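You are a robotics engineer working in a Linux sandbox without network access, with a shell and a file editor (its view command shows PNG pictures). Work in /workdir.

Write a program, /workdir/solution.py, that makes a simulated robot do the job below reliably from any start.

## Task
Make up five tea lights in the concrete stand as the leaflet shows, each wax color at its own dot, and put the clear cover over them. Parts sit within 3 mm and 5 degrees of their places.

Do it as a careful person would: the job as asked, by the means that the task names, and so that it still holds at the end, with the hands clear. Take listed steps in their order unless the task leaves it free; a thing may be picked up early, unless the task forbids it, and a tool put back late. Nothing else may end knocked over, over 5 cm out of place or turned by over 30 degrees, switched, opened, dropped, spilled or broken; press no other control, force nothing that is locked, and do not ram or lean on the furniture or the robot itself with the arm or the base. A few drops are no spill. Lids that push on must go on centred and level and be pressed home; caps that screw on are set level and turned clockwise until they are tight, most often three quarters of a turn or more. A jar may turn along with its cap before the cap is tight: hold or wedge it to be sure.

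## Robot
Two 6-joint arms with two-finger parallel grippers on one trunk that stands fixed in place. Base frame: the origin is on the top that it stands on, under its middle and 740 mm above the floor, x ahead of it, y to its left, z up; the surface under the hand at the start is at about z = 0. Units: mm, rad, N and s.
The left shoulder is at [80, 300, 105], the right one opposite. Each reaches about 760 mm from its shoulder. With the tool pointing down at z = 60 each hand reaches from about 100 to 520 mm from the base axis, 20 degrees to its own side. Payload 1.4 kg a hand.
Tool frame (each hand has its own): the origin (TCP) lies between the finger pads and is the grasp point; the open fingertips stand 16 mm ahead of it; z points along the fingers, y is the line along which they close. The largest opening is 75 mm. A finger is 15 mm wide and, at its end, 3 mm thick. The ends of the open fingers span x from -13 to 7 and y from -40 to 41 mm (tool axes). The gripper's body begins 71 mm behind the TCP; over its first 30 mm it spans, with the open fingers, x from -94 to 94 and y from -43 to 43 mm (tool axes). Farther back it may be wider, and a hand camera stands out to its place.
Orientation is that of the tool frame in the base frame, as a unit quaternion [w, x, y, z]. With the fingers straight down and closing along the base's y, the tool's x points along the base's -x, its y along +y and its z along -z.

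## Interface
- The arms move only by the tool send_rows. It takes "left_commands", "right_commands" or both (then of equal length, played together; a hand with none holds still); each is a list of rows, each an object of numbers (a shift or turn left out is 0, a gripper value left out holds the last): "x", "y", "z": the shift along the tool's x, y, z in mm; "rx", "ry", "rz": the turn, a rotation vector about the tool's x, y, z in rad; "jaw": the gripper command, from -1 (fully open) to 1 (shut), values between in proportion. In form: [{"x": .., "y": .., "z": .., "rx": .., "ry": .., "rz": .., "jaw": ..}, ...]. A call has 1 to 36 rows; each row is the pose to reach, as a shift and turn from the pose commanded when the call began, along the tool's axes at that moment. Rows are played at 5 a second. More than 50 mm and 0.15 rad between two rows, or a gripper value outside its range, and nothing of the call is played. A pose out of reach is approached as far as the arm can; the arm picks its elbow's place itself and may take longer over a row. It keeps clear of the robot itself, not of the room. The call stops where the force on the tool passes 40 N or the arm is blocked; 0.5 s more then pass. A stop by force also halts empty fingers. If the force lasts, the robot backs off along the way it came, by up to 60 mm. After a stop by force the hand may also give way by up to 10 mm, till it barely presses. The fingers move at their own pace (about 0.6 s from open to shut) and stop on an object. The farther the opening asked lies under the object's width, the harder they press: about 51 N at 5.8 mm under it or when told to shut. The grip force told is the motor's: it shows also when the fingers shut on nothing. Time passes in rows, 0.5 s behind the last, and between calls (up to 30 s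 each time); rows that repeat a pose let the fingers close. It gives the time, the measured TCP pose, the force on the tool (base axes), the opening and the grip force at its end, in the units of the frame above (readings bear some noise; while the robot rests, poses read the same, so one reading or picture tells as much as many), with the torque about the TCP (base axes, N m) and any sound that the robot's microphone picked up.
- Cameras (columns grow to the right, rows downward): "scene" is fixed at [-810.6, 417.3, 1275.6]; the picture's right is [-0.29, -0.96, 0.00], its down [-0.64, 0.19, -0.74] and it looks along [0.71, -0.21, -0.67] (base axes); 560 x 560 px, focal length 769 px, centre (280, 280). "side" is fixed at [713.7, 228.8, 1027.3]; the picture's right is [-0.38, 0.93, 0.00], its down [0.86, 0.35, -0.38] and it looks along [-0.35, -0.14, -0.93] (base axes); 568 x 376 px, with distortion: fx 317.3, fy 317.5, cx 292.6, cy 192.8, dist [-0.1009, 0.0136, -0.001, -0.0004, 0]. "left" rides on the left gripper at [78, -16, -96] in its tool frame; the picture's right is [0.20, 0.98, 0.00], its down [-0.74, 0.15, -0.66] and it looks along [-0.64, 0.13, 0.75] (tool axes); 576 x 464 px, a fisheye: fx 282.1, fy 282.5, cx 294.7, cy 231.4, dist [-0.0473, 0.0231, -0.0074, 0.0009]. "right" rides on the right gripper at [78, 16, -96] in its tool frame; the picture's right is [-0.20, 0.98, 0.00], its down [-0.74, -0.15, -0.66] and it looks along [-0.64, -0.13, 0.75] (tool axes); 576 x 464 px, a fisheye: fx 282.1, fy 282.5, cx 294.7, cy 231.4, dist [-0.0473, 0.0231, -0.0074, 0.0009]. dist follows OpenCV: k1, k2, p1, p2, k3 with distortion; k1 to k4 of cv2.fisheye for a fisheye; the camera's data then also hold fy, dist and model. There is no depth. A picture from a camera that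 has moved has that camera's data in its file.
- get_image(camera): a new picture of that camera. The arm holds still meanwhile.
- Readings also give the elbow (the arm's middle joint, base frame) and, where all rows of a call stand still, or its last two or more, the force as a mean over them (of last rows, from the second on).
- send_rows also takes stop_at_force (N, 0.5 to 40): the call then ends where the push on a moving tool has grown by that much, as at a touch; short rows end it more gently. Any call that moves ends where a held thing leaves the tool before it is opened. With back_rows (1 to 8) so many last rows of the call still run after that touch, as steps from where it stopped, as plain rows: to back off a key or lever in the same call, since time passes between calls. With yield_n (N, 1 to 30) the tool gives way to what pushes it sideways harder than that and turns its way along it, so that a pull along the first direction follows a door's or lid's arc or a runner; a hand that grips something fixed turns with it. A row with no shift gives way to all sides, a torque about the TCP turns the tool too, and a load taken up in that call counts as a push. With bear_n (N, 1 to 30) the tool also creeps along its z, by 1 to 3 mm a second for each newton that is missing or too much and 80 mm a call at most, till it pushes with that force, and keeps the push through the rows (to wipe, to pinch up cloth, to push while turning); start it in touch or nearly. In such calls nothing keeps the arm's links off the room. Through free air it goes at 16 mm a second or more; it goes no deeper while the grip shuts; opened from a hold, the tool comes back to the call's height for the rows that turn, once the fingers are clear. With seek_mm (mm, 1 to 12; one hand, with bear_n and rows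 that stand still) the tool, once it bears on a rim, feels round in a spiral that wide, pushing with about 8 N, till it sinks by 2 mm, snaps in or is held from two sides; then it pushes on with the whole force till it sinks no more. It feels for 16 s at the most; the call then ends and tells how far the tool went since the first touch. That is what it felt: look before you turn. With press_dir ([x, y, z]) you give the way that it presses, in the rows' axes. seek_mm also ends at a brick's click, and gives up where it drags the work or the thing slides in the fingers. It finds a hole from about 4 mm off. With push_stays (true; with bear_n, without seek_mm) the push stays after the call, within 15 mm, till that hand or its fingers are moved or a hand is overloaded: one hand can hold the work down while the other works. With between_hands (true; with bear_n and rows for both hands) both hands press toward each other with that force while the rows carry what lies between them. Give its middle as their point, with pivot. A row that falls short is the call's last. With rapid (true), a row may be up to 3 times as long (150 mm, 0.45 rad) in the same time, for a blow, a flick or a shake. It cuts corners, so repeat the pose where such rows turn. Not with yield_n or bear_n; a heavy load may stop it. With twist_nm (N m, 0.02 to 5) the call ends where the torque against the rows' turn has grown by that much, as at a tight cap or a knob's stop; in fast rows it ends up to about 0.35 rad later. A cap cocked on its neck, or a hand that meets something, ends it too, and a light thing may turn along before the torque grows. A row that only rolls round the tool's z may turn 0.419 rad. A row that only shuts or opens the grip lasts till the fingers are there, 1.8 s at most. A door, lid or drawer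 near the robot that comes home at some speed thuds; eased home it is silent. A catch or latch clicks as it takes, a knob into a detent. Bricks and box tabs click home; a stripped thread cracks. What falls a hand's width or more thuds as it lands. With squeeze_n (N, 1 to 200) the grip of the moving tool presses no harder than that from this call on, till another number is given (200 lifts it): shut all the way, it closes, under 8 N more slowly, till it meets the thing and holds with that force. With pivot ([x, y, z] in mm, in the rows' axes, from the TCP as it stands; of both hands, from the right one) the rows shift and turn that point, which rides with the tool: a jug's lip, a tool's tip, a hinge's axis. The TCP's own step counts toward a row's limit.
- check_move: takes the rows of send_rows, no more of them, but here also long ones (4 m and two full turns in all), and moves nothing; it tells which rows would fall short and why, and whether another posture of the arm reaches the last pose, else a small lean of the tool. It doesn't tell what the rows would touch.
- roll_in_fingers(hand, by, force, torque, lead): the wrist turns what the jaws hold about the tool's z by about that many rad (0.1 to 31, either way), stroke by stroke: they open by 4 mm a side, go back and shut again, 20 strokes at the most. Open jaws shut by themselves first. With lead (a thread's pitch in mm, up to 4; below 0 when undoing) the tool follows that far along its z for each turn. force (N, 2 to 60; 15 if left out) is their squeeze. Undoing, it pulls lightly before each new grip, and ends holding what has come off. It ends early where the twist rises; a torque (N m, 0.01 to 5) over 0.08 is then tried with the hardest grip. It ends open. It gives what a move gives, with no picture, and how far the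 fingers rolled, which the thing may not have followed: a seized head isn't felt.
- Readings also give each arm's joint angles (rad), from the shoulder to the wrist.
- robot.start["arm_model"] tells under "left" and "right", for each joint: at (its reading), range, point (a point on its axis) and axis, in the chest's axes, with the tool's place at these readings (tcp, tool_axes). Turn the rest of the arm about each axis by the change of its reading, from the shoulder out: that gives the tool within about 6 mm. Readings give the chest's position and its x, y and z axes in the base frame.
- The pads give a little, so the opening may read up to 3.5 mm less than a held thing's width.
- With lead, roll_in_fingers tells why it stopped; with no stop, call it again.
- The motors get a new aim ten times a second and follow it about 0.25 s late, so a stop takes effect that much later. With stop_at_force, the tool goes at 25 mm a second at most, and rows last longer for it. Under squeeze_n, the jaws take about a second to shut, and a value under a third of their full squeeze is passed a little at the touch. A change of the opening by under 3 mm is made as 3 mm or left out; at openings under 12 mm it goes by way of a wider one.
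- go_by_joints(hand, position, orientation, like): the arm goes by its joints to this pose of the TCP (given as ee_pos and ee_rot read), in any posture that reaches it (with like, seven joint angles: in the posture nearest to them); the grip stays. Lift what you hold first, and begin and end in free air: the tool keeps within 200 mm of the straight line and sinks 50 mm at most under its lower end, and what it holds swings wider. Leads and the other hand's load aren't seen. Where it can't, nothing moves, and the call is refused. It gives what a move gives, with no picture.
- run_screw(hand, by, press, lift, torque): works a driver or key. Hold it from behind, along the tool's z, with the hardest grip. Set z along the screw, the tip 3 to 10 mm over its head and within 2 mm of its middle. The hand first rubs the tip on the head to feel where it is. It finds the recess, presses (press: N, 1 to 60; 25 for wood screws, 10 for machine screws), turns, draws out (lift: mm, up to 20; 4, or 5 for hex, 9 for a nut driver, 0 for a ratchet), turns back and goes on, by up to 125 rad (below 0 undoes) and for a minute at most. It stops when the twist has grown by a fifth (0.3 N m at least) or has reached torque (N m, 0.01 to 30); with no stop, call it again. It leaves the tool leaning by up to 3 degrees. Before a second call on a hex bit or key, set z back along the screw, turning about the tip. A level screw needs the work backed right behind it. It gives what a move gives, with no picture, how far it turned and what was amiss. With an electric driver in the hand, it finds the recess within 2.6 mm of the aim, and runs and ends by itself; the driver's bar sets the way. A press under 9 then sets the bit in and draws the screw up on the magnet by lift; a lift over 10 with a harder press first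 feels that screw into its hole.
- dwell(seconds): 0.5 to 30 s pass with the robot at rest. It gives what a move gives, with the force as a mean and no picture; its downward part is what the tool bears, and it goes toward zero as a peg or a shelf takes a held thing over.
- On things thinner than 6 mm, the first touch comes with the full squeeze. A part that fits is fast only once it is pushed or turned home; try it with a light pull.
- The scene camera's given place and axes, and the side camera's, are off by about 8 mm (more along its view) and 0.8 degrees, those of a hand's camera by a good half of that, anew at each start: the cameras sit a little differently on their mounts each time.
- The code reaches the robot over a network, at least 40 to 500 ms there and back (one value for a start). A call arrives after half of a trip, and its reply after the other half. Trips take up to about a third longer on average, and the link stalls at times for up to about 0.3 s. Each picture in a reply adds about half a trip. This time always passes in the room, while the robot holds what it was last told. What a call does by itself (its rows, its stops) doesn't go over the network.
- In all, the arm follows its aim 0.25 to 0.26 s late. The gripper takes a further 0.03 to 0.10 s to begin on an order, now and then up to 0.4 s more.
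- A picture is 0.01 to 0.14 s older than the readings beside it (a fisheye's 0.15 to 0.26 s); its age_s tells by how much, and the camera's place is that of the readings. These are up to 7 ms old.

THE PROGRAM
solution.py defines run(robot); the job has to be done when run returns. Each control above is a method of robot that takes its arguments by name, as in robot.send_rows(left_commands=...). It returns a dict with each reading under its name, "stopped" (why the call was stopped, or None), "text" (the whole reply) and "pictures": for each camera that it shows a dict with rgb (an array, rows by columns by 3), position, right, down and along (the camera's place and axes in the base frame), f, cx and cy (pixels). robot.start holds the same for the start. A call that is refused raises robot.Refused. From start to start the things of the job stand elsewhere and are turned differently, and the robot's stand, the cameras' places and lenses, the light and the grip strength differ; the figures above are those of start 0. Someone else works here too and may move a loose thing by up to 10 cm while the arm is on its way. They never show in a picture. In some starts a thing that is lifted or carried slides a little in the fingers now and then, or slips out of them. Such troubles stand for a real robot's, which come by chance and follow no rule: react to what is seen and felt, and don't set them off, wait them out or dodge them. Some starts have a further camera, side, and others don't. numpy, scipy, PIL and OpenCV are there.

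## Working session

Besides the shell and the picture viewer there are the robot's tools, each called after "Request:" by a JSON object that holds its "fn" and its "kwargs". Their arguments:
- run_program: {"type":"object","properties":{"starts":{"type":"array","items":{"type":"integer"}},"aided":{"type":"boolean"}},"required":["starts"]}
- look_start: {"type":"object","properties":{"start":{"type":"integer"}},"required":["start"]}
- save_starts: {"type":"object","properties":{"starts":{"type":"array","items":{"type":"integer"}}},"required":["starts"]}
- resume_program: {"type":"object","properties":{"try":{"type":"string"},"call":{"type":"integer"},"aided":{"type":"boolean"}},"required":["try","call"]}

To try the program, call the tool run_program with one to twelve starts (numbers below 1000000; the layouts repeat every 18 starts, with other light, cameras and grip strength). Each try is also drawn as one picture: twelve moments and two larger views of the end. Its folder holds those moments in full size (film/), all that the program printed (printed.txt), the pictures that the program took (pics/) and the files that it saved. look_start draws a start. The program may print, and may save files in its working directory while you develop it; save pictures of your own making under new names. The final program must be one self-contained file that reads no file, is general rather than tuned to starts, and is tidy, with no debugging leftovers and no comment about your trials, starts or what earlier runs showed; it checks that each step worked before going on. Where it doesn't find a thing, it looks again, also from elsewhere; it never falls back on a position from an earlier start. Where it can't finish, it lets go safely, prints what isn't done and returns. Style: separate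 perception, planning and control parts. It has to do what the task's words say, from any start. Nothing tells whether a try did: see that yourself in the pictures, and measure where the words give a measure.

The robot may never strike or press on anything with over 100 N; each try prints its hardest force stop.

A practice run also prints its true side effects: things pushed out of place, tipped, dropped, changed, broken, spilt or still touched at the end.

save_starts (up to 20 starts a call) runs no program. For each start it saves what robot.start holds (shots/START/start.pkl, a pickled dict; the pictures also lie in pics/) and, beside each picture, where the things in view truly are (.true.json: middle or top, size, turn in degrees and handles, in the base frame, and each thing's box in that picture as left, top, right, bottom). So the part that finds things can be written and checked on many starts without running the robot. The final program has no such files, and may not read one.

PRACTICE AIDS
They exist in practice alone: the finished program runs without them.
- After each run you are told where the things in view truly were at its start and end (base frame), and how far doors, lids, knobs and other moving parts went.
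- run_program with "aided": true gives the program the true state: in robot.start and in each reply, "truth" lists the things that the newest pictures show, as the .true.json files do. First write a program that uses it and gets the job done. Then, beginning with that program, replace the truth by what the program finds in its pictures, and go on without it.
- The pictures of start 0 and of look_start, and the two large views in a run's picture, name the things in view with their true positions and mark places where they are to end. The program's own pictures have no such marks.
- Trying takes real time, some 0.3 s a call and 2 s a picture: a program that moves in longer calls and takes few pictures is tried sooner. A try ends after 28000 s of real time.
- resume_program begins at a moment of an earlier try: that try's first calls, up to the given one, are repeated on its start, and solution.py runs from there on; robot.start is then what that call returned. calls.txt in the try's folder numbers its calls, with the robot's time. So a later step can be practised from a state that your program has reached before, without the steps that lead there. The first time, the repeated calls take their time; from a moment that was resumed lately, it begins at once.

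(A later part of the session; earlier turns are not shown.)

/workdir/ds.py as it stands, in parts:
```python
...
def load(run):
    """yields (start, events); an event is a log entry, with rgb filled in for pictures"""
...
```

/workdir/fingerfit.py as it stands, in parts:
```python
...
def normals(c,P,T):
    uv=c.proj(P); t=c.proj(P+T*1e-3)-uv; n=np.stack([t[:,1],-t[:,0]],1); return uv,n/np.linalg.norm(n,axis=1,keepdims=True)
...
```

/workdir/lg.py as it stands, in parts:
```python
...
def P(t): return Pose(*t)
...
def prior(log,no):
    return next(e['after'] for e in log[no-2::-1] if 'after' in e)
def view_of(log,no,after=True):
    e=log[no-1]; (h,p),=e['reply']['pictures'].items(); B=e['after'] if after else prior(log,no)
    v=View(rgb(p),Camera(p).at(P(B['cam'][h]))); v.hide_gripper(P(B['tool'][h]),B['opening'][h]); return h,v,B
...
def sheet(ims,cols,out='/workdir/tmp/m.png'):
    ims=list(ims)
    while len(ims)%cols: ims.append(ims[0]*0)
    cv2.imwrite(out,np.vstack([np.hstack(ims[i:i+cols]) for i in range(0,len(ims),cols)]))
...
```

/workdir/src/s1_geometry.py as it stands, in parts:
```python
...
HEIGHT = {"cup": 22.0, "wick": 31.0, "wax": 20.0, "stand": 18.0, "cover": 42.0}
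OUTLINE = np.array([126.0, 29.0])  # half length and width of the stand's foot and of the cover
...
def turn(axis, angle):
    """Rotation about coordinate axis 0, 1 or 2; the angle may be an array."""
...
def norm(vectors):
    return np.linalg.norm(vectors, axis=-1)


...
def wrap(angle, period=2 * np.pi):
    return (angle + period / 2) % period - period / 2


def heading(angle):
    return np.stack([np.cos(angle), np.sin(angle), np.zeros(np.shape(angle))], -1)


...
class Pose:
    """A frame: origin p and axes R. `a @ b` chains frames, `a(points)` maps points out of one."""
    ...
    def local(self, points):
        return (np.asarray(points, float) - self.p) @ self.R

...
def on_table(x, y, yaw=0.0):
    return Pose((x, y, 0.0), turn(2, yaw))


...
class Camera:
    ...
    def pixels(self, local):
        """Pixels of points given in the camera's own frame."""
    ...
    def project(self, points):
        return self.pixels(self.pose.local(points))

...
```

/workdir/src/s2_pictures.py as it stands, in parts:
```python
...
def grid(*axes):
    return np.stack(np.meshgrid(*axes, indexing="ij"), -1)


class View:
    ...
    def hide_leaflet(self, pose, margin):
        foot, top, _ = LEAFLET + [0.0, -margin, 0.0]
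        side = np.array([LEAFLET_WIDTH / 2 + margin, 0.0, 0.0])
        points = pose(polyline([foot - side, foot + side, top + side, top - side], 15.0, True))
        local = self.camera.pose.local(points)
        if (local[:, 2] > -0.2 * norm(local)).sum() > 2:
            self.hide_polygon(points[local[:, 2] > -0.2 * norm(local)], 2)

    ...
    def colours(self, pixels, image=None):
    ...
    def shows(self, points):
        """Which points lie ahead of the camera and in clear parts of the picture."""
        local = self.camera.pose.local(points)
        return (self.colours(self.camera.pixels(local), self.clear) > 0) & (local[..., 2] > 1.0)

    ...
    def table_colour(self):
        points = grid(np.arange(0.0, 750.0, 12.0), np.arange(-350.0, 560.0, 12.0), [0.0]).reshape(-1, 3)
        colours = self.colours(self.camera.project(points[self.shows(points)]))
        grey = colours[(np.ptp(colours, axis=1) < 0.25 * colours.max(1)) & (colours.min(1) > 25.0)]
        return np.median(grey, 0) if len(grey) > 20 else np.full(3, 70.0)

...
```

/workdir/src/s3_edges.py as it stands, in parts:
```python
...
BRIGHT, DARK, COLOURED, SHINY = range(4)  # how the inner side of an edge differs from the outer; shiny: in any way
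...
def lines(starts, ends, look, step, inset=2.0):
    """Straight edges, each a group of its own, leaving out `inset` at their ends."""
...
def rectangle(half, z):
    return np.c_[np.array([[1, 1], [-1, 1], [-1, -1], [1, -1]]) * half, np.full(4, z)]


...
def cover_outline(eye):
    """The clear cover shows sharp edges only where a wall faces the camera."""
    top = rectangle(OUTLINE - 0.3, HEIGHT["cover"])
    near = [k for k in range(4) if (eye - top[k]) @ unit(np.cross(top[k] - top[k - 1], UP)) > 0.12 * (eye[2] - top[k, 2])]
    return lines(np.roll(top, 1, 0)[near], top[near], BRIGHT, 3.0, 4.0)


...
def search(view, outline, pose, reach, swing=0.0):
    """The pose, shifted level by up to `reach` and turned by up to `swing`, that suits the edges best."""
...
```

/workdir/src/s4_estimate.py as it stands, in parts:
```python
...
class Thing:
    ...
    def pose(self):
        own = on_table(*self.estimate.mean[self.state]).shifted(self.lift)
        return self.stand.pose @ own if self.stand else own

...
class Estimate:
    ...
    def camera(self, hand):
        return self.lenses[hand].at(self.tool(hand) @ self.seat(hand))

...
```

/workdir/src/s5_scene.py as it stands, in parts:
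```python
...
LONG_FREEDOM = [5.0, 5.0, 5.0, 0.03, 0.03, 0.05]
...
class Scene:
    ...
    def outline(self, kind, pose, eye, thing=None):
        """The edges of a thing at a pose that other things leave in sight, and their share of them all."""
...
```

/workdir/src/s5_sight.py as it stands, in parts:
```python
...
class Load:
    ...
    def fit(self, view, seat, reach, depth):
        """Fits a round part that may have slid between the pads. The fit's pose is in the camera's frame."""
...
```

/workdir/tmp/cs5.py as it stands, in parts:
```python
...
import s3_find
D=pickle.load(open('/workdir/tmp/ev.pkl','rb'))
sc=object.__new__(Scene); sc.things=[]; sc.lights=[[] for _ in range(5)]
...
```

```bash
cd /workdir && cat > tmp/cvset.py <<'E'
"""collects views of the cover on the table: (run, no, view, believed pose before, believed pose after)"""
import sys; sys.path.insert(0,'/workdir')
from lg import *
def views(runs):
    for run in sorted(sum((glob.glob(f'/workdir/runs/{int(a):03d}_*') for a in runs),[])):
        s,log=load(run); S=C=None
        for e in log:
            for t in e['reply'].get('truth',[]):
                if 'concrete' in t['name']: S=t
                if 'cover' in t['name']: C=t
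            if 'pick_cover' in e['tag'] and e['name']=='get_image' and not e['after']['load']:
                B=e['after']; B0=prior(log,e['no'])
                c0=[on_table(*x) for k,_,x,hi,m in B0['things'] if k=='cover']; c1=[on_table(*x) for k,_,x,hi,m in B['things'] if k=='cover']
                h,v,_=view_of(log,e['no']); v.hide_leaflet(P(B['leaflet']),8.); 
                st=[on_table(*x) for k,_,x,hi,m in B['things'] if k=='stand'][0]
                if c0 and c1: yield run[-11:],e['no'],v,c0[0],c1[0],st,P(B['tool'][h])
if __name__=='__main__':
    line=None
    for run,no,v,c0,c1,st,tool in views(sys.argv[1:]):
        eye=v.camera.pose.p; o=cover_outline(c0.local(eye))
        if len(o)<8: continue
        p=search(v,o,c0,6.,.024); f=fit(v,cover_outline(p.local(eye)),p,LONG_FREEDOM,(4.,3.,2.,1.5))
        g=[f'{(f.outline.group==k).sum()}/{((o.group==k)&v.shows(c0(o.points))).sum()}' for k in np.unique(o.group)]
        print(run,no,c1.local(eye).round(),f'seen {f.seen:.2f} sup {f.support:.2f}',*g,c1.local(f.pose.p).round(1))
E
python3 tmp/cvset.py 17 20
```

```text
017_start56 422 [-160.  -56.  185.] seen 1.00 sup 0.80 13/17 66/82 [ 1.1 -1.7  0.2]
017_start56 425 [-158.   29.  180.] seen 1.00 sup 0.94 16/17 [ 0.3 -0.6 -0. ]
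017_start57 405 [157.  57. 184.] seen 1.00 sup 0.86 15/17 70/82 [-0.7 -3.   0.3]
017_start57 408 [161. -29. 184.] seen 1.00 sup 0.82 14/17 [ 0.1 -2.7  0. ]
017_start58 487 [-158.  -54.  193.] seen 1.00 sup 0.80 14/17 65/82 [1.1 1.7 0.4]
017_start58 490 [-160.   30.  186.] seen 1.00 sup 0.94 16/17 [-0.2  0.  -0.1]
017_start59 359 [-155.  -62.  175.] seen 1.00 sup 0.84 14/17 69/82 [2.1 1.1 0.5]
017_start59 362 [-159.   29.  174.] seen 1.00 sup 1.00 17/17 [ 0.8  1.1 -0.1]
017_start61 411 [-155.  -56.  173.] seen 1.00 sup 0.79 13/17 65/82 [2.1 0.3 0.4]
017_start61 414 [-158.   31.  171.] seen 1.00 sup 0.53 9/17 [1.4 1.1 0.1]
017_start63 408 [-177.  -51.  177.] seen 1.00 sup 0.95 17/17 77/82 [ 1.9 -0.8  0.1]
017_start63 411 [-177.   33.  170.] seen 1.00 sup 0.65 11/17 [ 1.1  0.1 -0. ]
017_start63 429 [-184.  -50.  172.] seen 1.00 sup 0.80 14/17 65/82 [0.3 1.3 0.3]
017_start63 432 [-183.   36.  169.] seen 1.00 sup 0.76 13/17 [ 0.3  1.7 -0. ]
017_start64 423 [-165.  -63.  179.] seen 1.00 sup 0.92 17/17 74/82 [ 0.7 -1.5  0.2]
017_start64 426 [-165.   28.  177.] seen 1.00 sup 0.65 11/17 [ 0.9 -0.5  0.1]
020_start74 488 [-164.  -57.  180.] seen 1.00 sup 0.65 12/17 52/82 [-0.6 -2.8  0.4]
020_start74 491 [-163.   29.  181.] seen 1.00 sup 0.41 7/17 [-0.4 -0.6  0.1]
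020_start74 509 [-203.  -27.  117.] seen 1.00 sup 0.88 15/17 [-3.1 -0.1 -0. ]
020_start74 512 [-204.   60.  117.] seen 1.00 sup 0.63 46/82 16/17 [-4.   3.2 -0.4]
020_start74 530 [-213.  -63.  113.] seen 1.00 sup 0.53 13/17 39/82 [-1.2 -2.5  0.5]
020_start74 533 [-211.   28.  111.] seen 1.00 sup 0.65 11/17 [-0.  -1.1 -0.1]
020_start74 550 [-211.  -27.   83.] seen 1.00 sup 0.71 12/17 [-4.8  1.3  0. ]
020_start74 553 [-213.   61.   81.] seen 0.98 sup 0.44 33/82 10/12 [-3.6  5.8 -1. ]
020_start74 571 [142.  62. 197.] seen 1.00 sup 0.89 73/82 [ 3.9 -2.5 -0. ]
020_start74 639 [-164.  -56.  180.] seen 1.00 sup 0.74 14/17 59/82 [0.9 0.9 0.5]
020_start74 642 [-162.   29.  182.] seen 1.00 sup 0.65 11/17 [ 0.5 -0.6 -0. ]
020_start75 414 [152.  56. 182.] seen 1.00 sup 0.89 15/17 73/82 [-0.3 -2.   0.2]
020_start75 417 [156. -34. 181.] seen 1.00 sup 0.82 14/17 [0.9 0.6 0. ]
020_start75 489 [149.  56. 180.] seen 1.00 sup 0.83 14/17 68/82 [-0.1 -0.7 -0.1]
020_start75 492 [154. -34. 181.] seen 1.00 sup 0.82 14/17 [ 0.5 -0.2  0.1]
020_start77 385 [-150.  -58.  174.] seen 1.00 sup 0.81 15/17 65/82 [1.6 1.7 0.3]
020_start77 388 [-156.   33.  173.] seen 1.00 sup 1.00 17/17 [-0.2  0.1 -0. ]
020_start77 456 [-153.  -57.  177.] seen 1.00 sup 0.81 14/17 66/82 [1.3 1.7 0.3]
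020_start77 459 [-157.   31.  177.] seen 1.00 sup 0.94 16/17 [-0.4  0.6  0. ]
020_start81 449 [-178.  -53.  175.] seen 1.00 sup 0.82 17/17 64/82 [0.6 1.  0.5]
020_start81 452 [-178.   27.  169.] seen 1.00 sup 0.88 15/17 [ 0.3 -0.9  0.1]
020_start81 518 [-181.  -56.  165.] seen 1.00 sup 0.84 15/17 68/82 [0.6 1.5 0.2]
020_start81 521 [-183.   28.  166.] seen 1.00 sup 0.65 11/17 [0.4 0.1 0.1]
020_start81 538 [-212.  -25.  101.] seen 1.00 sup 0.94 16/17 [-0.3 -0.6  0. ]
020_start81 541 [-213.   55.  103.] seen 1.00 sup 0.74 60/82 13/17 [ 1.6 -1.1 -0.1]
020_start81 546 [-128.   19.   54.] seen 0.00 sup 0.00 0/0 [3.7 0.1 0. ]
020_start86 453 [-155.  -61.  176.] seen 1.00 sup 0.90 12/17 77/82 [ 5.4 -3.   0.4]
020_start86 456 [-156.   28.  175.] seen 1.00 sup 0.94 16/17 [ 4.3 -0.6  0. ]
020_start86 524 [-155.  -60.  176.] seen 1.00 sup 0.88 14/17 73/82 [0.9 1.6 0.3]
020_start86 527 [-157.   28.  176.] seen 1.00 sup 1.00 17/17 [-0.6 -0.5 -0. ]
020_start88 437 [176.  61. 181.] seen 1.00 sup 0.89 16/17 72/82 [-0.9  2.1 -0.3]
020_start88 440 [173. -28. 182.] seen 1.00 sup 0.88 15/17 [-0.6  1.  -0. ]
020_start88 506 [175.  61. 180.] seen 1.00 sup 0.73 13/17 59/82 [-0.8 -1.1  0.4]
020_start88 509 [172. -28. 181.] seen 1.00 sup 0.82 14/17 [-0.4  1.8 -0. ]
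```

```bash
cd /workdir && cat > tmp/cvp.py <<'E'
sys_=__import__('sys'); sys_.path.insert(0,'/workdir/tmp')
from cvset import *
want={'020_start74':(488,491,512,530,571),'017_start61':(411,414),'020_start88':(506,),'020_start77':(385,388),'017_start63':(411,),'020_start81':(541,)}
ims=[]
for run,no,v,c0,c1,st,tool in views(['17','20']):
    if no not in want.get(run,()): continue
    eye=c1.local(v.camera.pose.p)
    if eye[0]>0: c1=c1@Pose(R=turn(2,np.pi))
    pts=c1(grid(np.arange(-160,150,.5),np.arange(-55,55,.5),[42.])[:,:,0])
    im=v.colours(v.camera.project(pts),v.balanced); im=np.clip((im/v.table_colour.mean()-.5)*255,0,255)
    im=im[...,::-1].astype(np.uint8).copy()
    for x,y in rectangle(OUTLINE,0)[:,:2]: cv2.drawMarker(im,(int((y+55)*2),int((x+160)*2)),(0,0,255),0,8)
    cv2.putText(im,f'{run[-2:]} {no} {c1.local(v.camera.pose.p).round()}',(0,612),0,.4,(0,255,255)); ims.append(im)
sheet(ims,6)
E
python3 tmp/cvp.py
```

```text
(no output)
```

View /workdir/tmp/m.png

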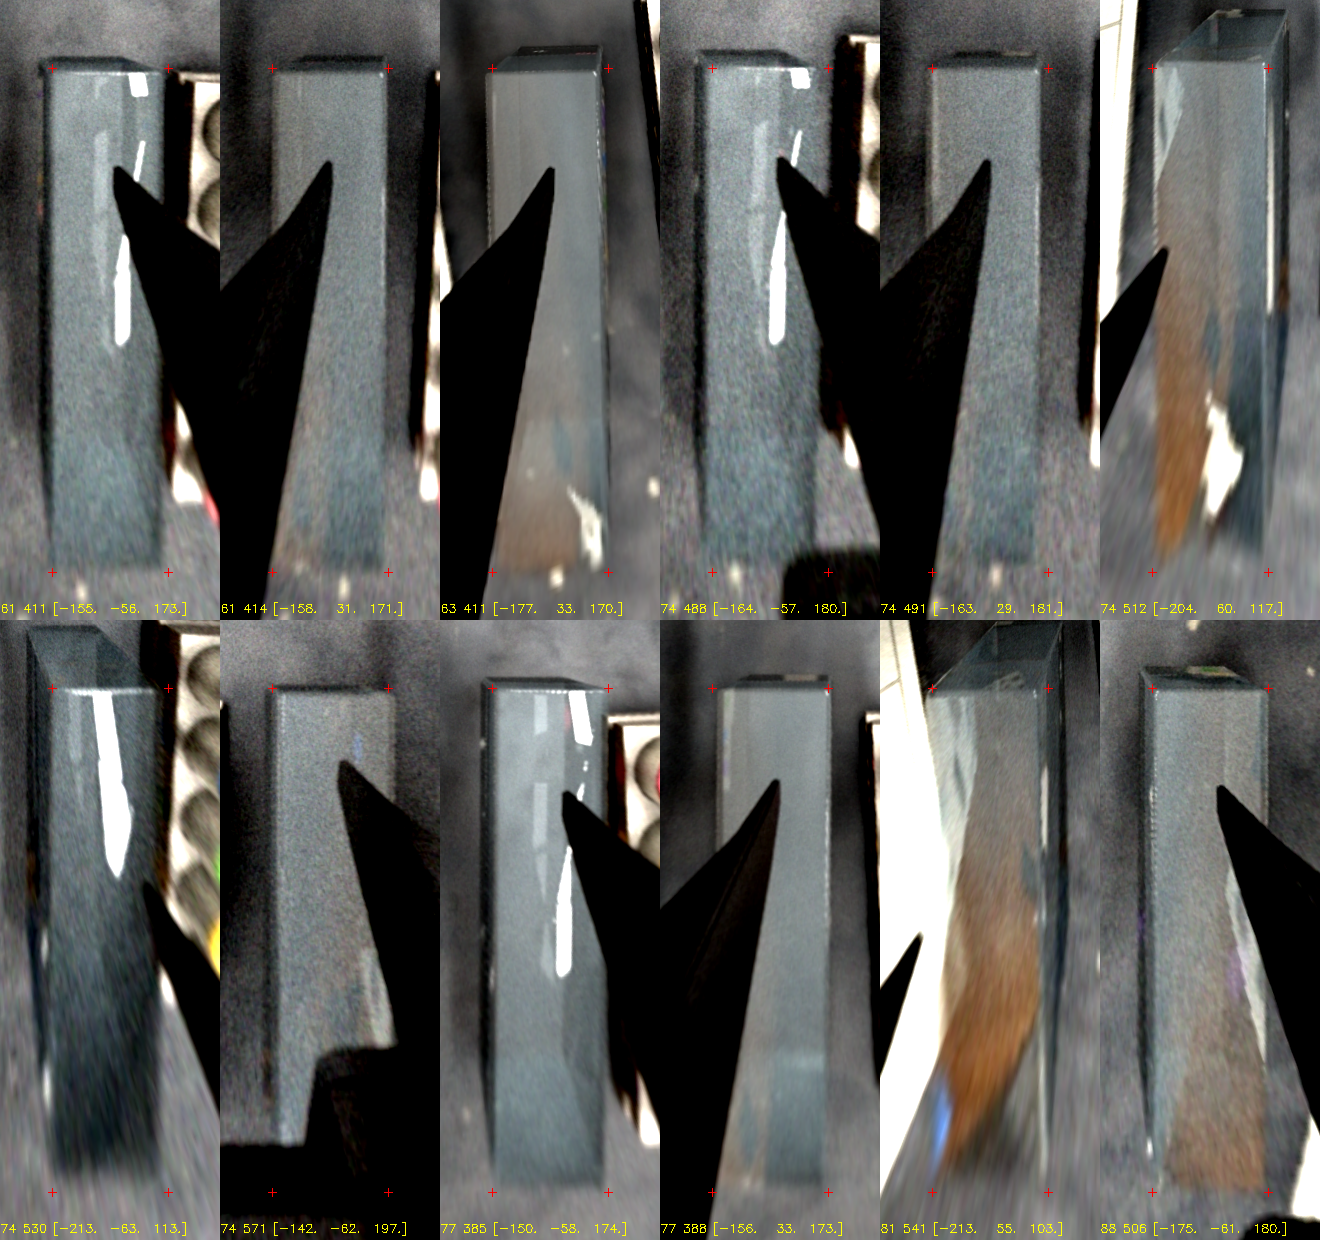

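```bash
cd /workdir && cat > tmp/cvq.py <<'E'
sys_=__import__('sys'); sys_.path.insert(0,'/workdir/tmp')
from cvset import *
import s3_edges as E
def offs(view, outline, pixels, normals, reach):
    offsets = np.arange(-reach - 2.0, reach + 2.01, 0.5)
    along = np.linspace(-L, L, 7)[:, None, None, None] * normals[:, None, ::-1] * [-1.0, 1.0]
    layers = view.colours(pixels[:, None] + offsets[:, None] * normals[:, None] + along, view.layers).mean(0)
    rise = gaussian_filter1d(layers, 1.5, axis=1, order=1)[:, 3:-3] * 2.0
    strength = -rise[...,0]
    least = TH*(0.8 + 0.02 * layers[..., 0].mean(1))
    inner = strength[:, 1:-1]
    rows, peak = np.arange(len(pixels)), inner.argmax(1) + 1
    before, at, after = (strength[rows, peak + k] for k in (-1, 0, 1))
    distinct = (at >= np.maximum(before, after)) & (at > least)
    between = np.clip(0.25 * (before - after) / (before - 2 * at + after - 1e-6), -0.5, 0.5)
    return offsets[peak + 3] + between, distinct
E.edge_offsets=offs
L=float(sys.argv[1]); TH=float(sys.argv[2])
def outline(eye):
    top = rectangle(OUTLINE - .7, HEIGHT["cover"])
    o=lines(np.roll(top, 1, 0), top, BRIGHT, 3.0, 4.0)
    return o[eye[2]-42>0.65*norm(o.points-eye)]
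for run,no,v,c0,c1,st,tool in views(['17','20']):
    eye=v.camera.pose.p; o=outline(c1.local(eye))
    if len(o)<8 or v.shows(c1(o.points)).sum()<15: continue
    p=search(v,o,c1,6.,.024); o=outline(p.local(eye)); f=fit(v,o,p,[5,5,.5,.003,.003,.05],(4.,3.,2.,1.5))
    vis=v.shows(p(o.points))
    g=[f'{(f.outline.group==k).sum()}/{((o.group==k)&vis).sum()}' for k in np.unique(o.group)]
    print(run[-2:],no,c1.local(eye).round().astype(int),f'{f.support:.2f}',*g,c1.local(f.pose.p)[:2].round(1))
E
python3 tmp/cvq.py 4 0.7
```

```text
56 422 [-160  -56  185] 0.62 3/19 11/17 34/42 [-0.1 -3.2]
56 425 [-158   29  180] 1.00 42/42 17/17 25/25 [-0.5 -3.4]
56 428 [-72 -14 163] 0.45 0/57 0/0 50/53 [-0.  -1.1]
56 430 [-71 -15 135] 0.47 0/39 0/0 37/40 [ 0.8 -0.9]
57 405 [157  57 184] 0.91 15/17 38/43 22/22 [ 0.2 -2. ]
57 408 [161 -29 184] 0.73 11/17 8/25 42/42 [ 0.2 -2.6]
57 411 [ 75  15 164] 0.72 0/0 25/54 56/58 [-1.6 -3.1]
57 413 [ 74  14 138] 0.71 0/0 25/42 29/34 [-0.2 -3.8]
58 487 [-158  -54  193] 0.89 20/20 15/17 39/46 [-0.3 -0.8]
58 490 [-160   30  186] 1.00 43/43 17/17 25/25 [-0.9  0.5]
58 493 [-74 -14 169] 0.90 58/60 0/0 46/56 [0.6 0.5]
58 495 [-75 -14 144] 0.96 45/45 0/0 41/45 [0.9 0.2]
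59 359 [-155  -62  175] 0.92 19/22 14/17 39/39 [ 0.6 -0.7]
59 362 [-159   29  174] 1.00 39/39 17/17 26/26 [ 0.1 -0.1]
59 365 [-73 -15 155] 0.54 6/53 0/0 50/50 [-0.6  2.4]
59 367 [-73 -15 130] 0.61 18/34 0/0 26/38 [ 1.6 -0.1]
61 411 [-155  -56  173] 0.83 20/21 12/17 32/39 [ 1.  -0.5]
61 414 [-158   31  171] 0.94 38/38 12/17 25/25 [ 0.4 -1.2]
61 417 [-72 -13 150] 0.51 7/51 0/0 43/47 [1.4 1.5]
61 419 [-72 -14 125] 0.44 20/34 0/0 11/36 [ 2.3 -1.2]
63 408 [-177  -51  177] 0.47 2/24 14/17 19/33 [ 1.  -4.3]
63 411 [-177   33  170] 0.88 27/31 12/17 26/26 [ 0.6 -2. ]
63 414 [-94 -11 149] 0.64 16/45 0/0 38/40 [ 2.4 -2.5]
63 429 [-184  -50  172] 0.68 3/22 14/17 29/29 [-0.5 -1.4]
63 432 [-183   36  169] 0.82 22/29 11/17 25/25 [-1.2  1.8]
63 435 [-97 -11 148] 0.54 8/43 0/0 36/38 [-0.9 -0.2]
63 437 [-97 -11 122] 0.55 3/29 0/0 29/29 [0.9 3.1]
64 423 [-165  -63  179] 0.76 2/20 17/17 38/38 [ 0.1 -2. ]
64 426 [-165   28  177] 0.98 38/38 15/17 30/30 [-0.1 -2.2]
64 429 [-78 -18 159] 0.49 0/55 0/0 52/52 [ 0.6 -0.4]
64 431 [-79 -19 132] 0.51 0/34 0/0 38/40 [ 0.8 -0.1]
74 488 [-164  -57  180] 0.58 1/19 15/17 28/40 [-1.3 -5.1]
74 491 [-163   29  181] 0.87 40/41 10/17 24/27 [-1.  -4.1]
74 494 [-75 -15 159] 0.52 56/56 0/0 0/51 [2.3 5.5]
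74 509 [-203  -27  117] 0.89 14/16 3/3 [-3.6 -0.8]
74 515 [-118   17   98] 0.64 3/11 0/0 11/11 [ 1.1 -0.7]
74 571 [142  62 197] 0.87 12/17 49/52 13/16 [-1.5 -2. ]
74 574 [137 -30 198] 0.70 14/17 0/22 52/55 [-0.9 -3. ]
74 577 [ 51  15 175] 0.67 0/0 42/68 52/72 [ 0.3 -3.1]
74 579 [ 51  15 150] 0.72 0/0 39/56 36/48 [-0.5 -3.7]
74 639 [-164  -56  180] 0.55 6/21 15/17 21/39 [-0.3 -1.2]
74 642 [-162   29  182] 0.94 40/40 15/17 22/25 [ 0.  -0.4]
74 645 [-75 -15 161] 0.34 1/56 0/0 36/52 [1.1 1.7]
74 647 [-75 -15 137] 0.48 6/40 0/0 33/42 [2.2 1.4]
75 414 [152  56 182] 0.88 16/17 35/44 22/22 [ 1.  -0.8]
75 417 [156 -34 181] 0.45 7/17 0/24 31/43 [1.5 1.2]
75 420 [ 69  11 161] 0.70 0/0 20/52 56/56 [-1.7 -1.6]
75 422 [ 69  11 135] 0.69 0/0 27/40 25/35 [-1.5 -3.1]
75 489 [149  56 180] 0.90 15/17 38/44 22/22 [0.7 0.2]
75 492 [154 -34 181] 0.65 12/17 0/25 44/44 [0.7 1.6]
75 495 [ 68  11 160] 0.69 0/0 18/51 56/56 [-1.3 -0.4]
75 497 [ 69  11 136] 0.59 0/0 20/41 27/39 [ 0.7 -1.5]
77 385 [-150  -58  174] 0.89 17/21 14/17 39/41 [-0.3  0. ]
77 388 [-156   33  173] 1.00 40/40 17/17 25/25 [-0.9  0.9]
77 391 [-69 -14 154] 0.52 8/53 0/0 46/50 [0.  2.8]
77 393 [-69 -14 129] 0.49 15/33 0/0 20/38 [1.6 2.5]
77 456 [-153  -57  177] 0.90 17/20 13/17 40/41 [-0.2  0.1]
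77 459 [-157   31  177] 1.00 41/41 17/17 25/25 [-1.1  0.7]
77 462 [-69 -14 153] 0.56 11/53 0/0 47/50 [1.  2.4]
77 464 [-69 -14 131] 0.58 24/35 0/0 19/39 [1.2 2.2]
81 449 [-178  -53  175] 0.72 3/23 17/17 32/32 [-0.3 -1.3]
81 452 [-178   27  169] 0.88 29/31 10/17 27/27 [ 0.5 -0.3]
81 455 [-94 -16 148] 0.46 0/44 0/0 39/40 [-0.2  1.7]
81 457 [-92 -17 124] 0.53 4/29 0/0 28/31 [2. 2.]
81 518 [-181  -56  165] 0.78 8/19 14/17 28/28 [-0.7 -0.9]
81 521 [-183   28  166] 0.90 27/28 11/17 25/25 [0.7 0.4]
81 524 [-98 -17 146] 0.50 2/42 0/0 38/38 [1.7 2.3]
86 453 [-155  -61  176] 0.80 7/18 13/17 39/39 [ 4.2 -4. ]
86 456 [-156   28  175] 1.00 39/39 17/17 26/26 [ 4.  -4.4]
86 459 [-71 -16 155] 0.51 3/53 0/0 49/49 [ 2.2 -1.8]
86 461 [-71 -16 133] 0.54 3/39 0/0 39/39 [ 1.9 -1.9]
86 524 [-155  -60  176] 0.84 13/20 12/17 40/40 [-0.7  0.6]
86 527 [-157   28  176] 1.00 40/40 17/17 25/25 [-1.   0.1]
86 530 [-72 -17 156] 0.30 12/55 0/0 20/51 [1.3 1.4]
86 532 [-71 -16 132] 0.59 8/36 0/0 37/40 [0.5 0.4]
88 437 [176  61 181] 0.86 16/17 26/35 21/21 [-0.2 -1.2]
88 440 [173 -28 182] 0.85 16/17 17/28 37/37 [-1.3 -2.2]
88 443 [ 89  16 159] 0.81 0/0 29/47 50/50 [-1.3 -2.5]
88 445 [ 89  16 136] 0.63 0/0 24/37 20/33 [-3.  -3.8]
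88 506 [175  61 180] 0.78 15/17 20/34 21/21 [0.5 1. ]
88 509 [172 -28 181] 0.86 14/17 20/29 37/37 [-1.  -0.7]
88 512 [ 89  16 158] 0.86 0/0 33/46 50/51 [ 0.5 -0.8]
88 514 [ 89  16 135] 0.71 0/0 20/37 29/32 [-0.2 -2.1]
```

```bash
cd /workdir && python3 - <<'E'
s=open('tmp/cvq.py').read()
s=s.replace("    o=lines(np.roll(top, 1, 0), top, BRIGHT, 3.0, 4.0)\n","    o=cover_outline(eye)\n").replace("0.65*norm","float(sys.argv[3])*norm")
s=s.replace("for run,no,v","R=[]\nfor run,no,v").replace("    print(run[-2:],no","    R.append([(f.outline.group==k).sum()/max(((o.group==k)&vis).sum(),1) for k in np.unique(o.group)]+[f.support])\n    if min(R[-1])<.65: print(run[-2:],no")
s+="\nprint(len(R),np.percentile([r[-1] for r in R],[0,5,25,50]),np.percentile([min(r) for r in R],[0,5,25,50]))\n"
open('tmp/cvr.py','w').write(s)
E
python3 tmp/cvr.py 4 0.7 0.6; python3 tmp/cvr.py 0.8 1 0.6 | tail -1;  python3 tmp/cvr.py 0.8 .6 0.6 | tail -1; python3 tmp/cvr.py 4 .5 0.6 | tail -1
```

```text
56 422 [-160  -56  185] 0.84 11/17 46/51 [ 0.4 -2.6]
81 521 [-183   28  166] 0.65 11/17 [ 0. -0.]
42 [0.65 0.71 0.84 0.89] [0.65 0.67 0.78 0.87]
42 [0.58 0.59 0.74 0.84] [0.56 0.59 0.71 0.82]
42 [0.53 0.59 0.74 0.84] [0.53 0.59 0.71 0.82]
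42 [0.65 0.71 0.84 0.89] [0.65 0.67 0.78 0.87]
```

```bash
cd /workdir && cat > tmp/cvn.py <<'E'
sys_=__import__('sys'); sys_.path.insert(0,'/workdir/tmp')
from cvset import *
def outline(eye):
    o=cover_outline(eye); return o[eye[2]-42>0.6*norm(o.points-eye)]
rng=np.random.default_rng(0); pos=[];neg=[]
def score(v,c,reach):
    eye=v.camera.pose.p; o=outline(c.local(eye))
    if len(np.unique(o.group))<2: return None
    p=search(v,o,c,reach,reach/250); o=outline(p.local(eye)); f=fit(v,o,p,LONG_FREEDOM,(4.,3.,2.,1.5)); vis=v.shows(p(o.points))
    g=[(f.outline.group==k).sum()/((o.group==k)&vis).sum() for k in np.unique(o.group) if ((o.group==k)&vis).sum()>7]
    return (min(g),f.support,f.pose) if len(g)>1 else None
for run,no,v,c0,c1,st,tool in views(['17','20']):
    r=score(v,c1,6.)
    if r is None: continue
    for k in range(4):
        c=c1@on_table(*rng.normal(0,4,2),rng.normal(0,.02)); r2=score(v,c,14.)
        if r2: pos.append((*r2[:2],*r[2].local(r2[2].p)[:2],np.degrees(wrap(r2[2].yaw-r[2].yaw))))
    for k in range(25):
        c=c1@on_table(*(rng.uniform(25,100)*heading(rng.uniform(0,6.3)))[:2],rng.normal(0,.1)); r2=score(v,c,14.)
        if r2: neg.append((*r2[:2],*c1.local(r2[2].p)[:2],np.degrees(wrap(r2[2].yaw-c1.yaw))))
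pos,neg=np.array(pos),np.array(neg)
print(len(pos),np.percentile(pos[:,0],[0,2,5,25,50]),np.percentile(abs(pos[:,2:]),[50,90,100],axis=0))
print(len(neg)); print(neg[np.argsort(-neg[:,0])[:14]])
E
python3 tmp/cvn.py
```

```text
74 [0.41 0.41 0.54 0.72 0.82] [[0.05 0.04 0.02]
 [0.19 0.14 0.05]
 [0.38 4.99 2.5 ]]
149
[[  0.94   0.94  16.86  62.68   2.66]
 [  0.86   0.86  -0.57  -3.85  -0.11]
 [  0.82   0.92  16.74  70.76   3.08]
 [  0.82   0.92   7.76  63.55  -2.99]
 [  0.82   0.92   7.87  63.79  -3.  ]
 [  0.82   0.94 -37.66  78.07   4.15]
 [  0.74   0.8  -41.56  68.48   4.55]
 [  0.71   0.89   8.73  94.51   5.38]
 [  0.71   0.86  11.67  73.79   2.83]
 [  0.71   0.8    0.38  32.33   1.73]
 [  0.71   0.89 -14.45  71.23  -3.61]
 [  0.71   0.89  -4.82  -2.02   0.07]
 [  0.65   0.78   0.68  30.82   1.31]
 [  0.62   0.68  -0.51   5.08  -2.59]]
```

```bash
cd /workdir && cat src/s1_geometry.py | sed -n 1,140p; grep -n "def tool_axes" -A12 src/s1_geometry.py; grep -n "def facing" -A6 src/s1_geometry.py; grep -n "def gripper_spheres" -A22 src/s1_geometry.py
```

```text
"""Make up five tea lights in the concrete stand and put the clear cover over them.

The parts go in as the leaflet shows: cups, wicks, wax blanks, cover. The file has five parts:
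geometry, perception, planning, control and the job. Units are mm, rad, N and s. Places are in
the base frame, with the table top at z = 0.
"""
import itertools
from collections import Counter
from contextlib import suppress
from dataclasses import dataclass, field
from functools import cache, cached_property

import cv2
import numpy as np
from scipy.ndimage import gaussian_filter1d
from scipy.optimize import linear_sum_assignment
from scipy.spatial.transform import Rotation

# ======================================================================================
# Geometry: sizes, frames, arm kinematics and cameras
# ======================================================================================

HANDS = ("left", "right")
UP = np.array([0.0, 0.0, 1.0])

RADIUS = {"cup": 20.0, "wick": 7.0, "wax": 17.5}
HEIGHT = {"cup": 22.0, "wick": 31.0, "wax": 20.0, "stand": 18.0, "cover": 42.0}
OUTLINE = np.array([126.0, 29.0])  # half length and width of the stand's foot and of the cover
BLOCK = np.array([123.3, 26.4])  # the same of the raised block that the cover goes over
LEDGE = 8.0  # height of the ledge that the cover rests on
FLOOR = 10.0  # height of the pockets' floors
SEAT_HEIGHT = {"cup": FLOOR, "wick": 12.0, "wax": 13.0, "cover": LEDGE}  # where each part's foot comes to rest
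POCKETS = 48.0 * np.arange(-2, 3)
POCKET_RADIUS = 20.8
DOT_RADIUS = 10.5
LEAFLET_WIDTH = 420.0
LEAFLET = np.array([[0.0, -96.5, 0.0], [0.0, 55.0, 265.0], [0.0, 96.5, 0.0]])  # side view: foot, top, rear
POLE = np.array([[0.0, 0.0, 60.0], [-150.0, 0.0, 520.0], [-110.0, 0.0, 640.0]])  # the mast between the arms
HUES = {"pink": 346.0, "yellow": 46.0, "green": 108.0, "blue": 211.0, "purple": 271.0}

ARM_BASE = {"left": np.array([60.0, 300.0, 0.0]), "right": np.array([60.0, -300.0, 0.0])}
UPPER_ARM = 264.0
FOREARM = np.array([-60.0, 0.0, 245.0])
WRIST = 74.0
WRIST_TO_TCP = np.array([44.0, 0.0, 166.3])
JOINT_RANGE = np.array([[-2.3, 2.3], [-1.45, 2.0], [0.27, 2.95], [-1.5, 1.5], [-1.4, 1.4], [-2.0, 2.0]])
FULL_OPENING = 75.0
FINGERTIP = 16.0
# A finger's outline in the tool frame, y counted outward from its pad: back edge, tip, front edge.
FINGER = np.array([[-71.8, 3.5, -56.8], [-7.5, -0.2, 14.7], [3.4, 0.3, 16.2], [4.9, 2.6, 16.7],
                   [5.0, 7.5, -11.2], [4.5, 23.9, -49.2], [0.6, 27.4, -57.7]])


def turn(axis, angle):
    """Rotation about coordinate axis 0, 1 or 2; the angle may be an array."""
    angle = np.asarray(angle, float)
    rot = np.zeros(angle.shape + (3, 3))
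    i, j = (axis + 1) % 3, (axis + 2) % 3
    rot[..., axis, axis] = 1.0
    rot[..., i, i] = rot[..., j, j] = np.cos(angle)
    rot[..., j, i] = np.sin(angle)
    rot[..., i, j] = -rot[..., j, i]
    return rot


def from_rotvec(vector):
    return cv2.Rodrigues(np.asarray(vector, float))[0]


def to_rotvec(rot):
    return Rotation.from_matrix(rot).as_rotvec()


def norm(vectors):
    return np.linalg.norm(vectors, axis=-1)


def unit(vectors):
    return vectors / (norm(vectors)[..., None] + 1e-12)


def wrap(angle, period=2 * np.pi):
    return (angle + period / 2) % period - period / 2


def heading(angle):
    return np.stack([np.cos(angle), np.sin(angle), np.zeros(np.shape(angle))], -1)


def at_height(point, z):
    return np.array([point[0], point[1], z], float)


def bearing(hand, point):
    """Direction and distance of a point from an arm's base."""
    x, y = np.asarray(point)[:2] - ARM_BASE[hand][:2]
    return np.arctan2(y, x), np.hypot(x, y)


class Pose:
    """A frame: origin p and axes R. `a @ b` chains frames, `a(points)` maps points out of one."""

    def __init__(self, p=(0.0, 0.0, 0.0), R=None):
        self.p = np.array(p, float)
        self.R = np.eye(3) if R is None else R

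    def __call__(self, points):
        return np.asarray(points, float) @ self.R.T + self.p

    def __matmul__(self, other):
        return Pose(self(other.p), self.R @ other.R)

    def local(self, points):
        return (np.asarray(points, float) - self.p) @ self.R

    def inverse(self):
        return Pose(-self.p @ self.R, self.R.T)

    def shifted(self, shift):
        return Pose(self.p + shift, self.R)

    def nudged(self, step):
        """Shifted by step[:3] and turned about its origin by step[3:]."""
        return Pose(self.p + step[:3], from_rotvec(step[3:]) @ self.R)

    def __getitem__(self, index):
        return Pose(self.p[index], self.R[index])

    def step_to(self, other):
        return np.r_[other.p - self.p, to_rotvec(other.R @ self.R.T)]

    @property
    def yaw(self):
        return np.arctan2(self.R[1, 0], self.R[0, 0])


def batch(poses):
    return Pose([pose.p for pose in poses], np.array([pose.R for pose in poses]))


145:def tool_axes(yaw, pitch=0.0):
146-    """Fingers down, closing level and across `yaw`, their tips leaning by `pitch` toward `yaw`."""
147-    return turn(2, yaw) @ turn(1, np.pi - pitch)
148-
149-
150-def facing(tool):
151-    """The `yaw` of tool_axes that a tool pose has."""
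152-    return np.arctan2(-tool.R[0, 1], tool.R[1, 1])
153-
154-
155-def link_frames(hand, q):
156-    """Origins and axes at shoulder, elbow, wrist pitch joint, wrist centre and TCP.
157-
150:def facing(tool):
151-    """The `yaw` of tool_axes that a tool pose has."""
152-    return np.arctan2(-tool.R[0, 1], tool.R[1, 1])
153-
154-
155-def link_frames(hand, q):
156-    """Origins and axes at shoulder, elbow, wrist pitch joint, wrist centre and TCP.
224:def gripper_spheres(hand, opening):
225-    """Centres (tool frame) and radii of spheres that cover fingers, gripper body and camera."""
226-    finger = [(3, 1.5, 14, 2), (-6, 1.5, 14, 2), (2, 2.5, 6, 3), (-12, 2.5, 6, 3), (1, 4, -4, 4), (-10, 4, -4, 4),
227-              (-20, 4, -4, 4), (-2, 7, -17, 7), (-15, 7, -17, 7), (-29, 7, -17, 7), (-6, 11, -35, 11),
228-              (-25, 10, -36, 10), (-46, 9, -36, 9), (-8, 15, -56, 15), (-35, 14, -56, 14), (-62, 14, -57, 13),
229-              (-82, 14, -58, 13)]
230-    spheres = [(x, sign * (y + opening / 2), z, r) for sign in (-1, 1) for x, y, z, r in finger]
231-    spheres += [(x, y, -78, 22) for x in (-76, -44, -12) for y in (-26, 26)] + [(-82, 0, -98, 22)]
232-    side = -16.0 if hand == "left" else 16.0
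233-    spheres += [(84, side, -103, 19), (55, 0.8 * side, -110, 10), (25, 0.6 * side, -116, 10)]
234-    spheres = np.array(spheres, float)
235-    return spheres[:, :3], spheres[:, 3]
236-
237-
238-def column_spheres(hand):
239-    return ARM_BASE[hand] + np.outer([30.0, 70.0, 105.0], UP), np.array([40.0, 40.0, 48.0])
240-
241-
242-def robot_spheres(hand, q, column=True):
243-    """Centres and radii of spheres that cover a whole arm with its open hand, and its column."""
244-    centres, radii = gripper_spheres(hand, FULL_OPENING)
245-    parts = [arm_spheres(hand, q), (forward(hand, q)(centres), radii)] + [column_spheres(hand)] * column
246-    return tuple(np.concatenate(some) for some in zip(*parts))
```

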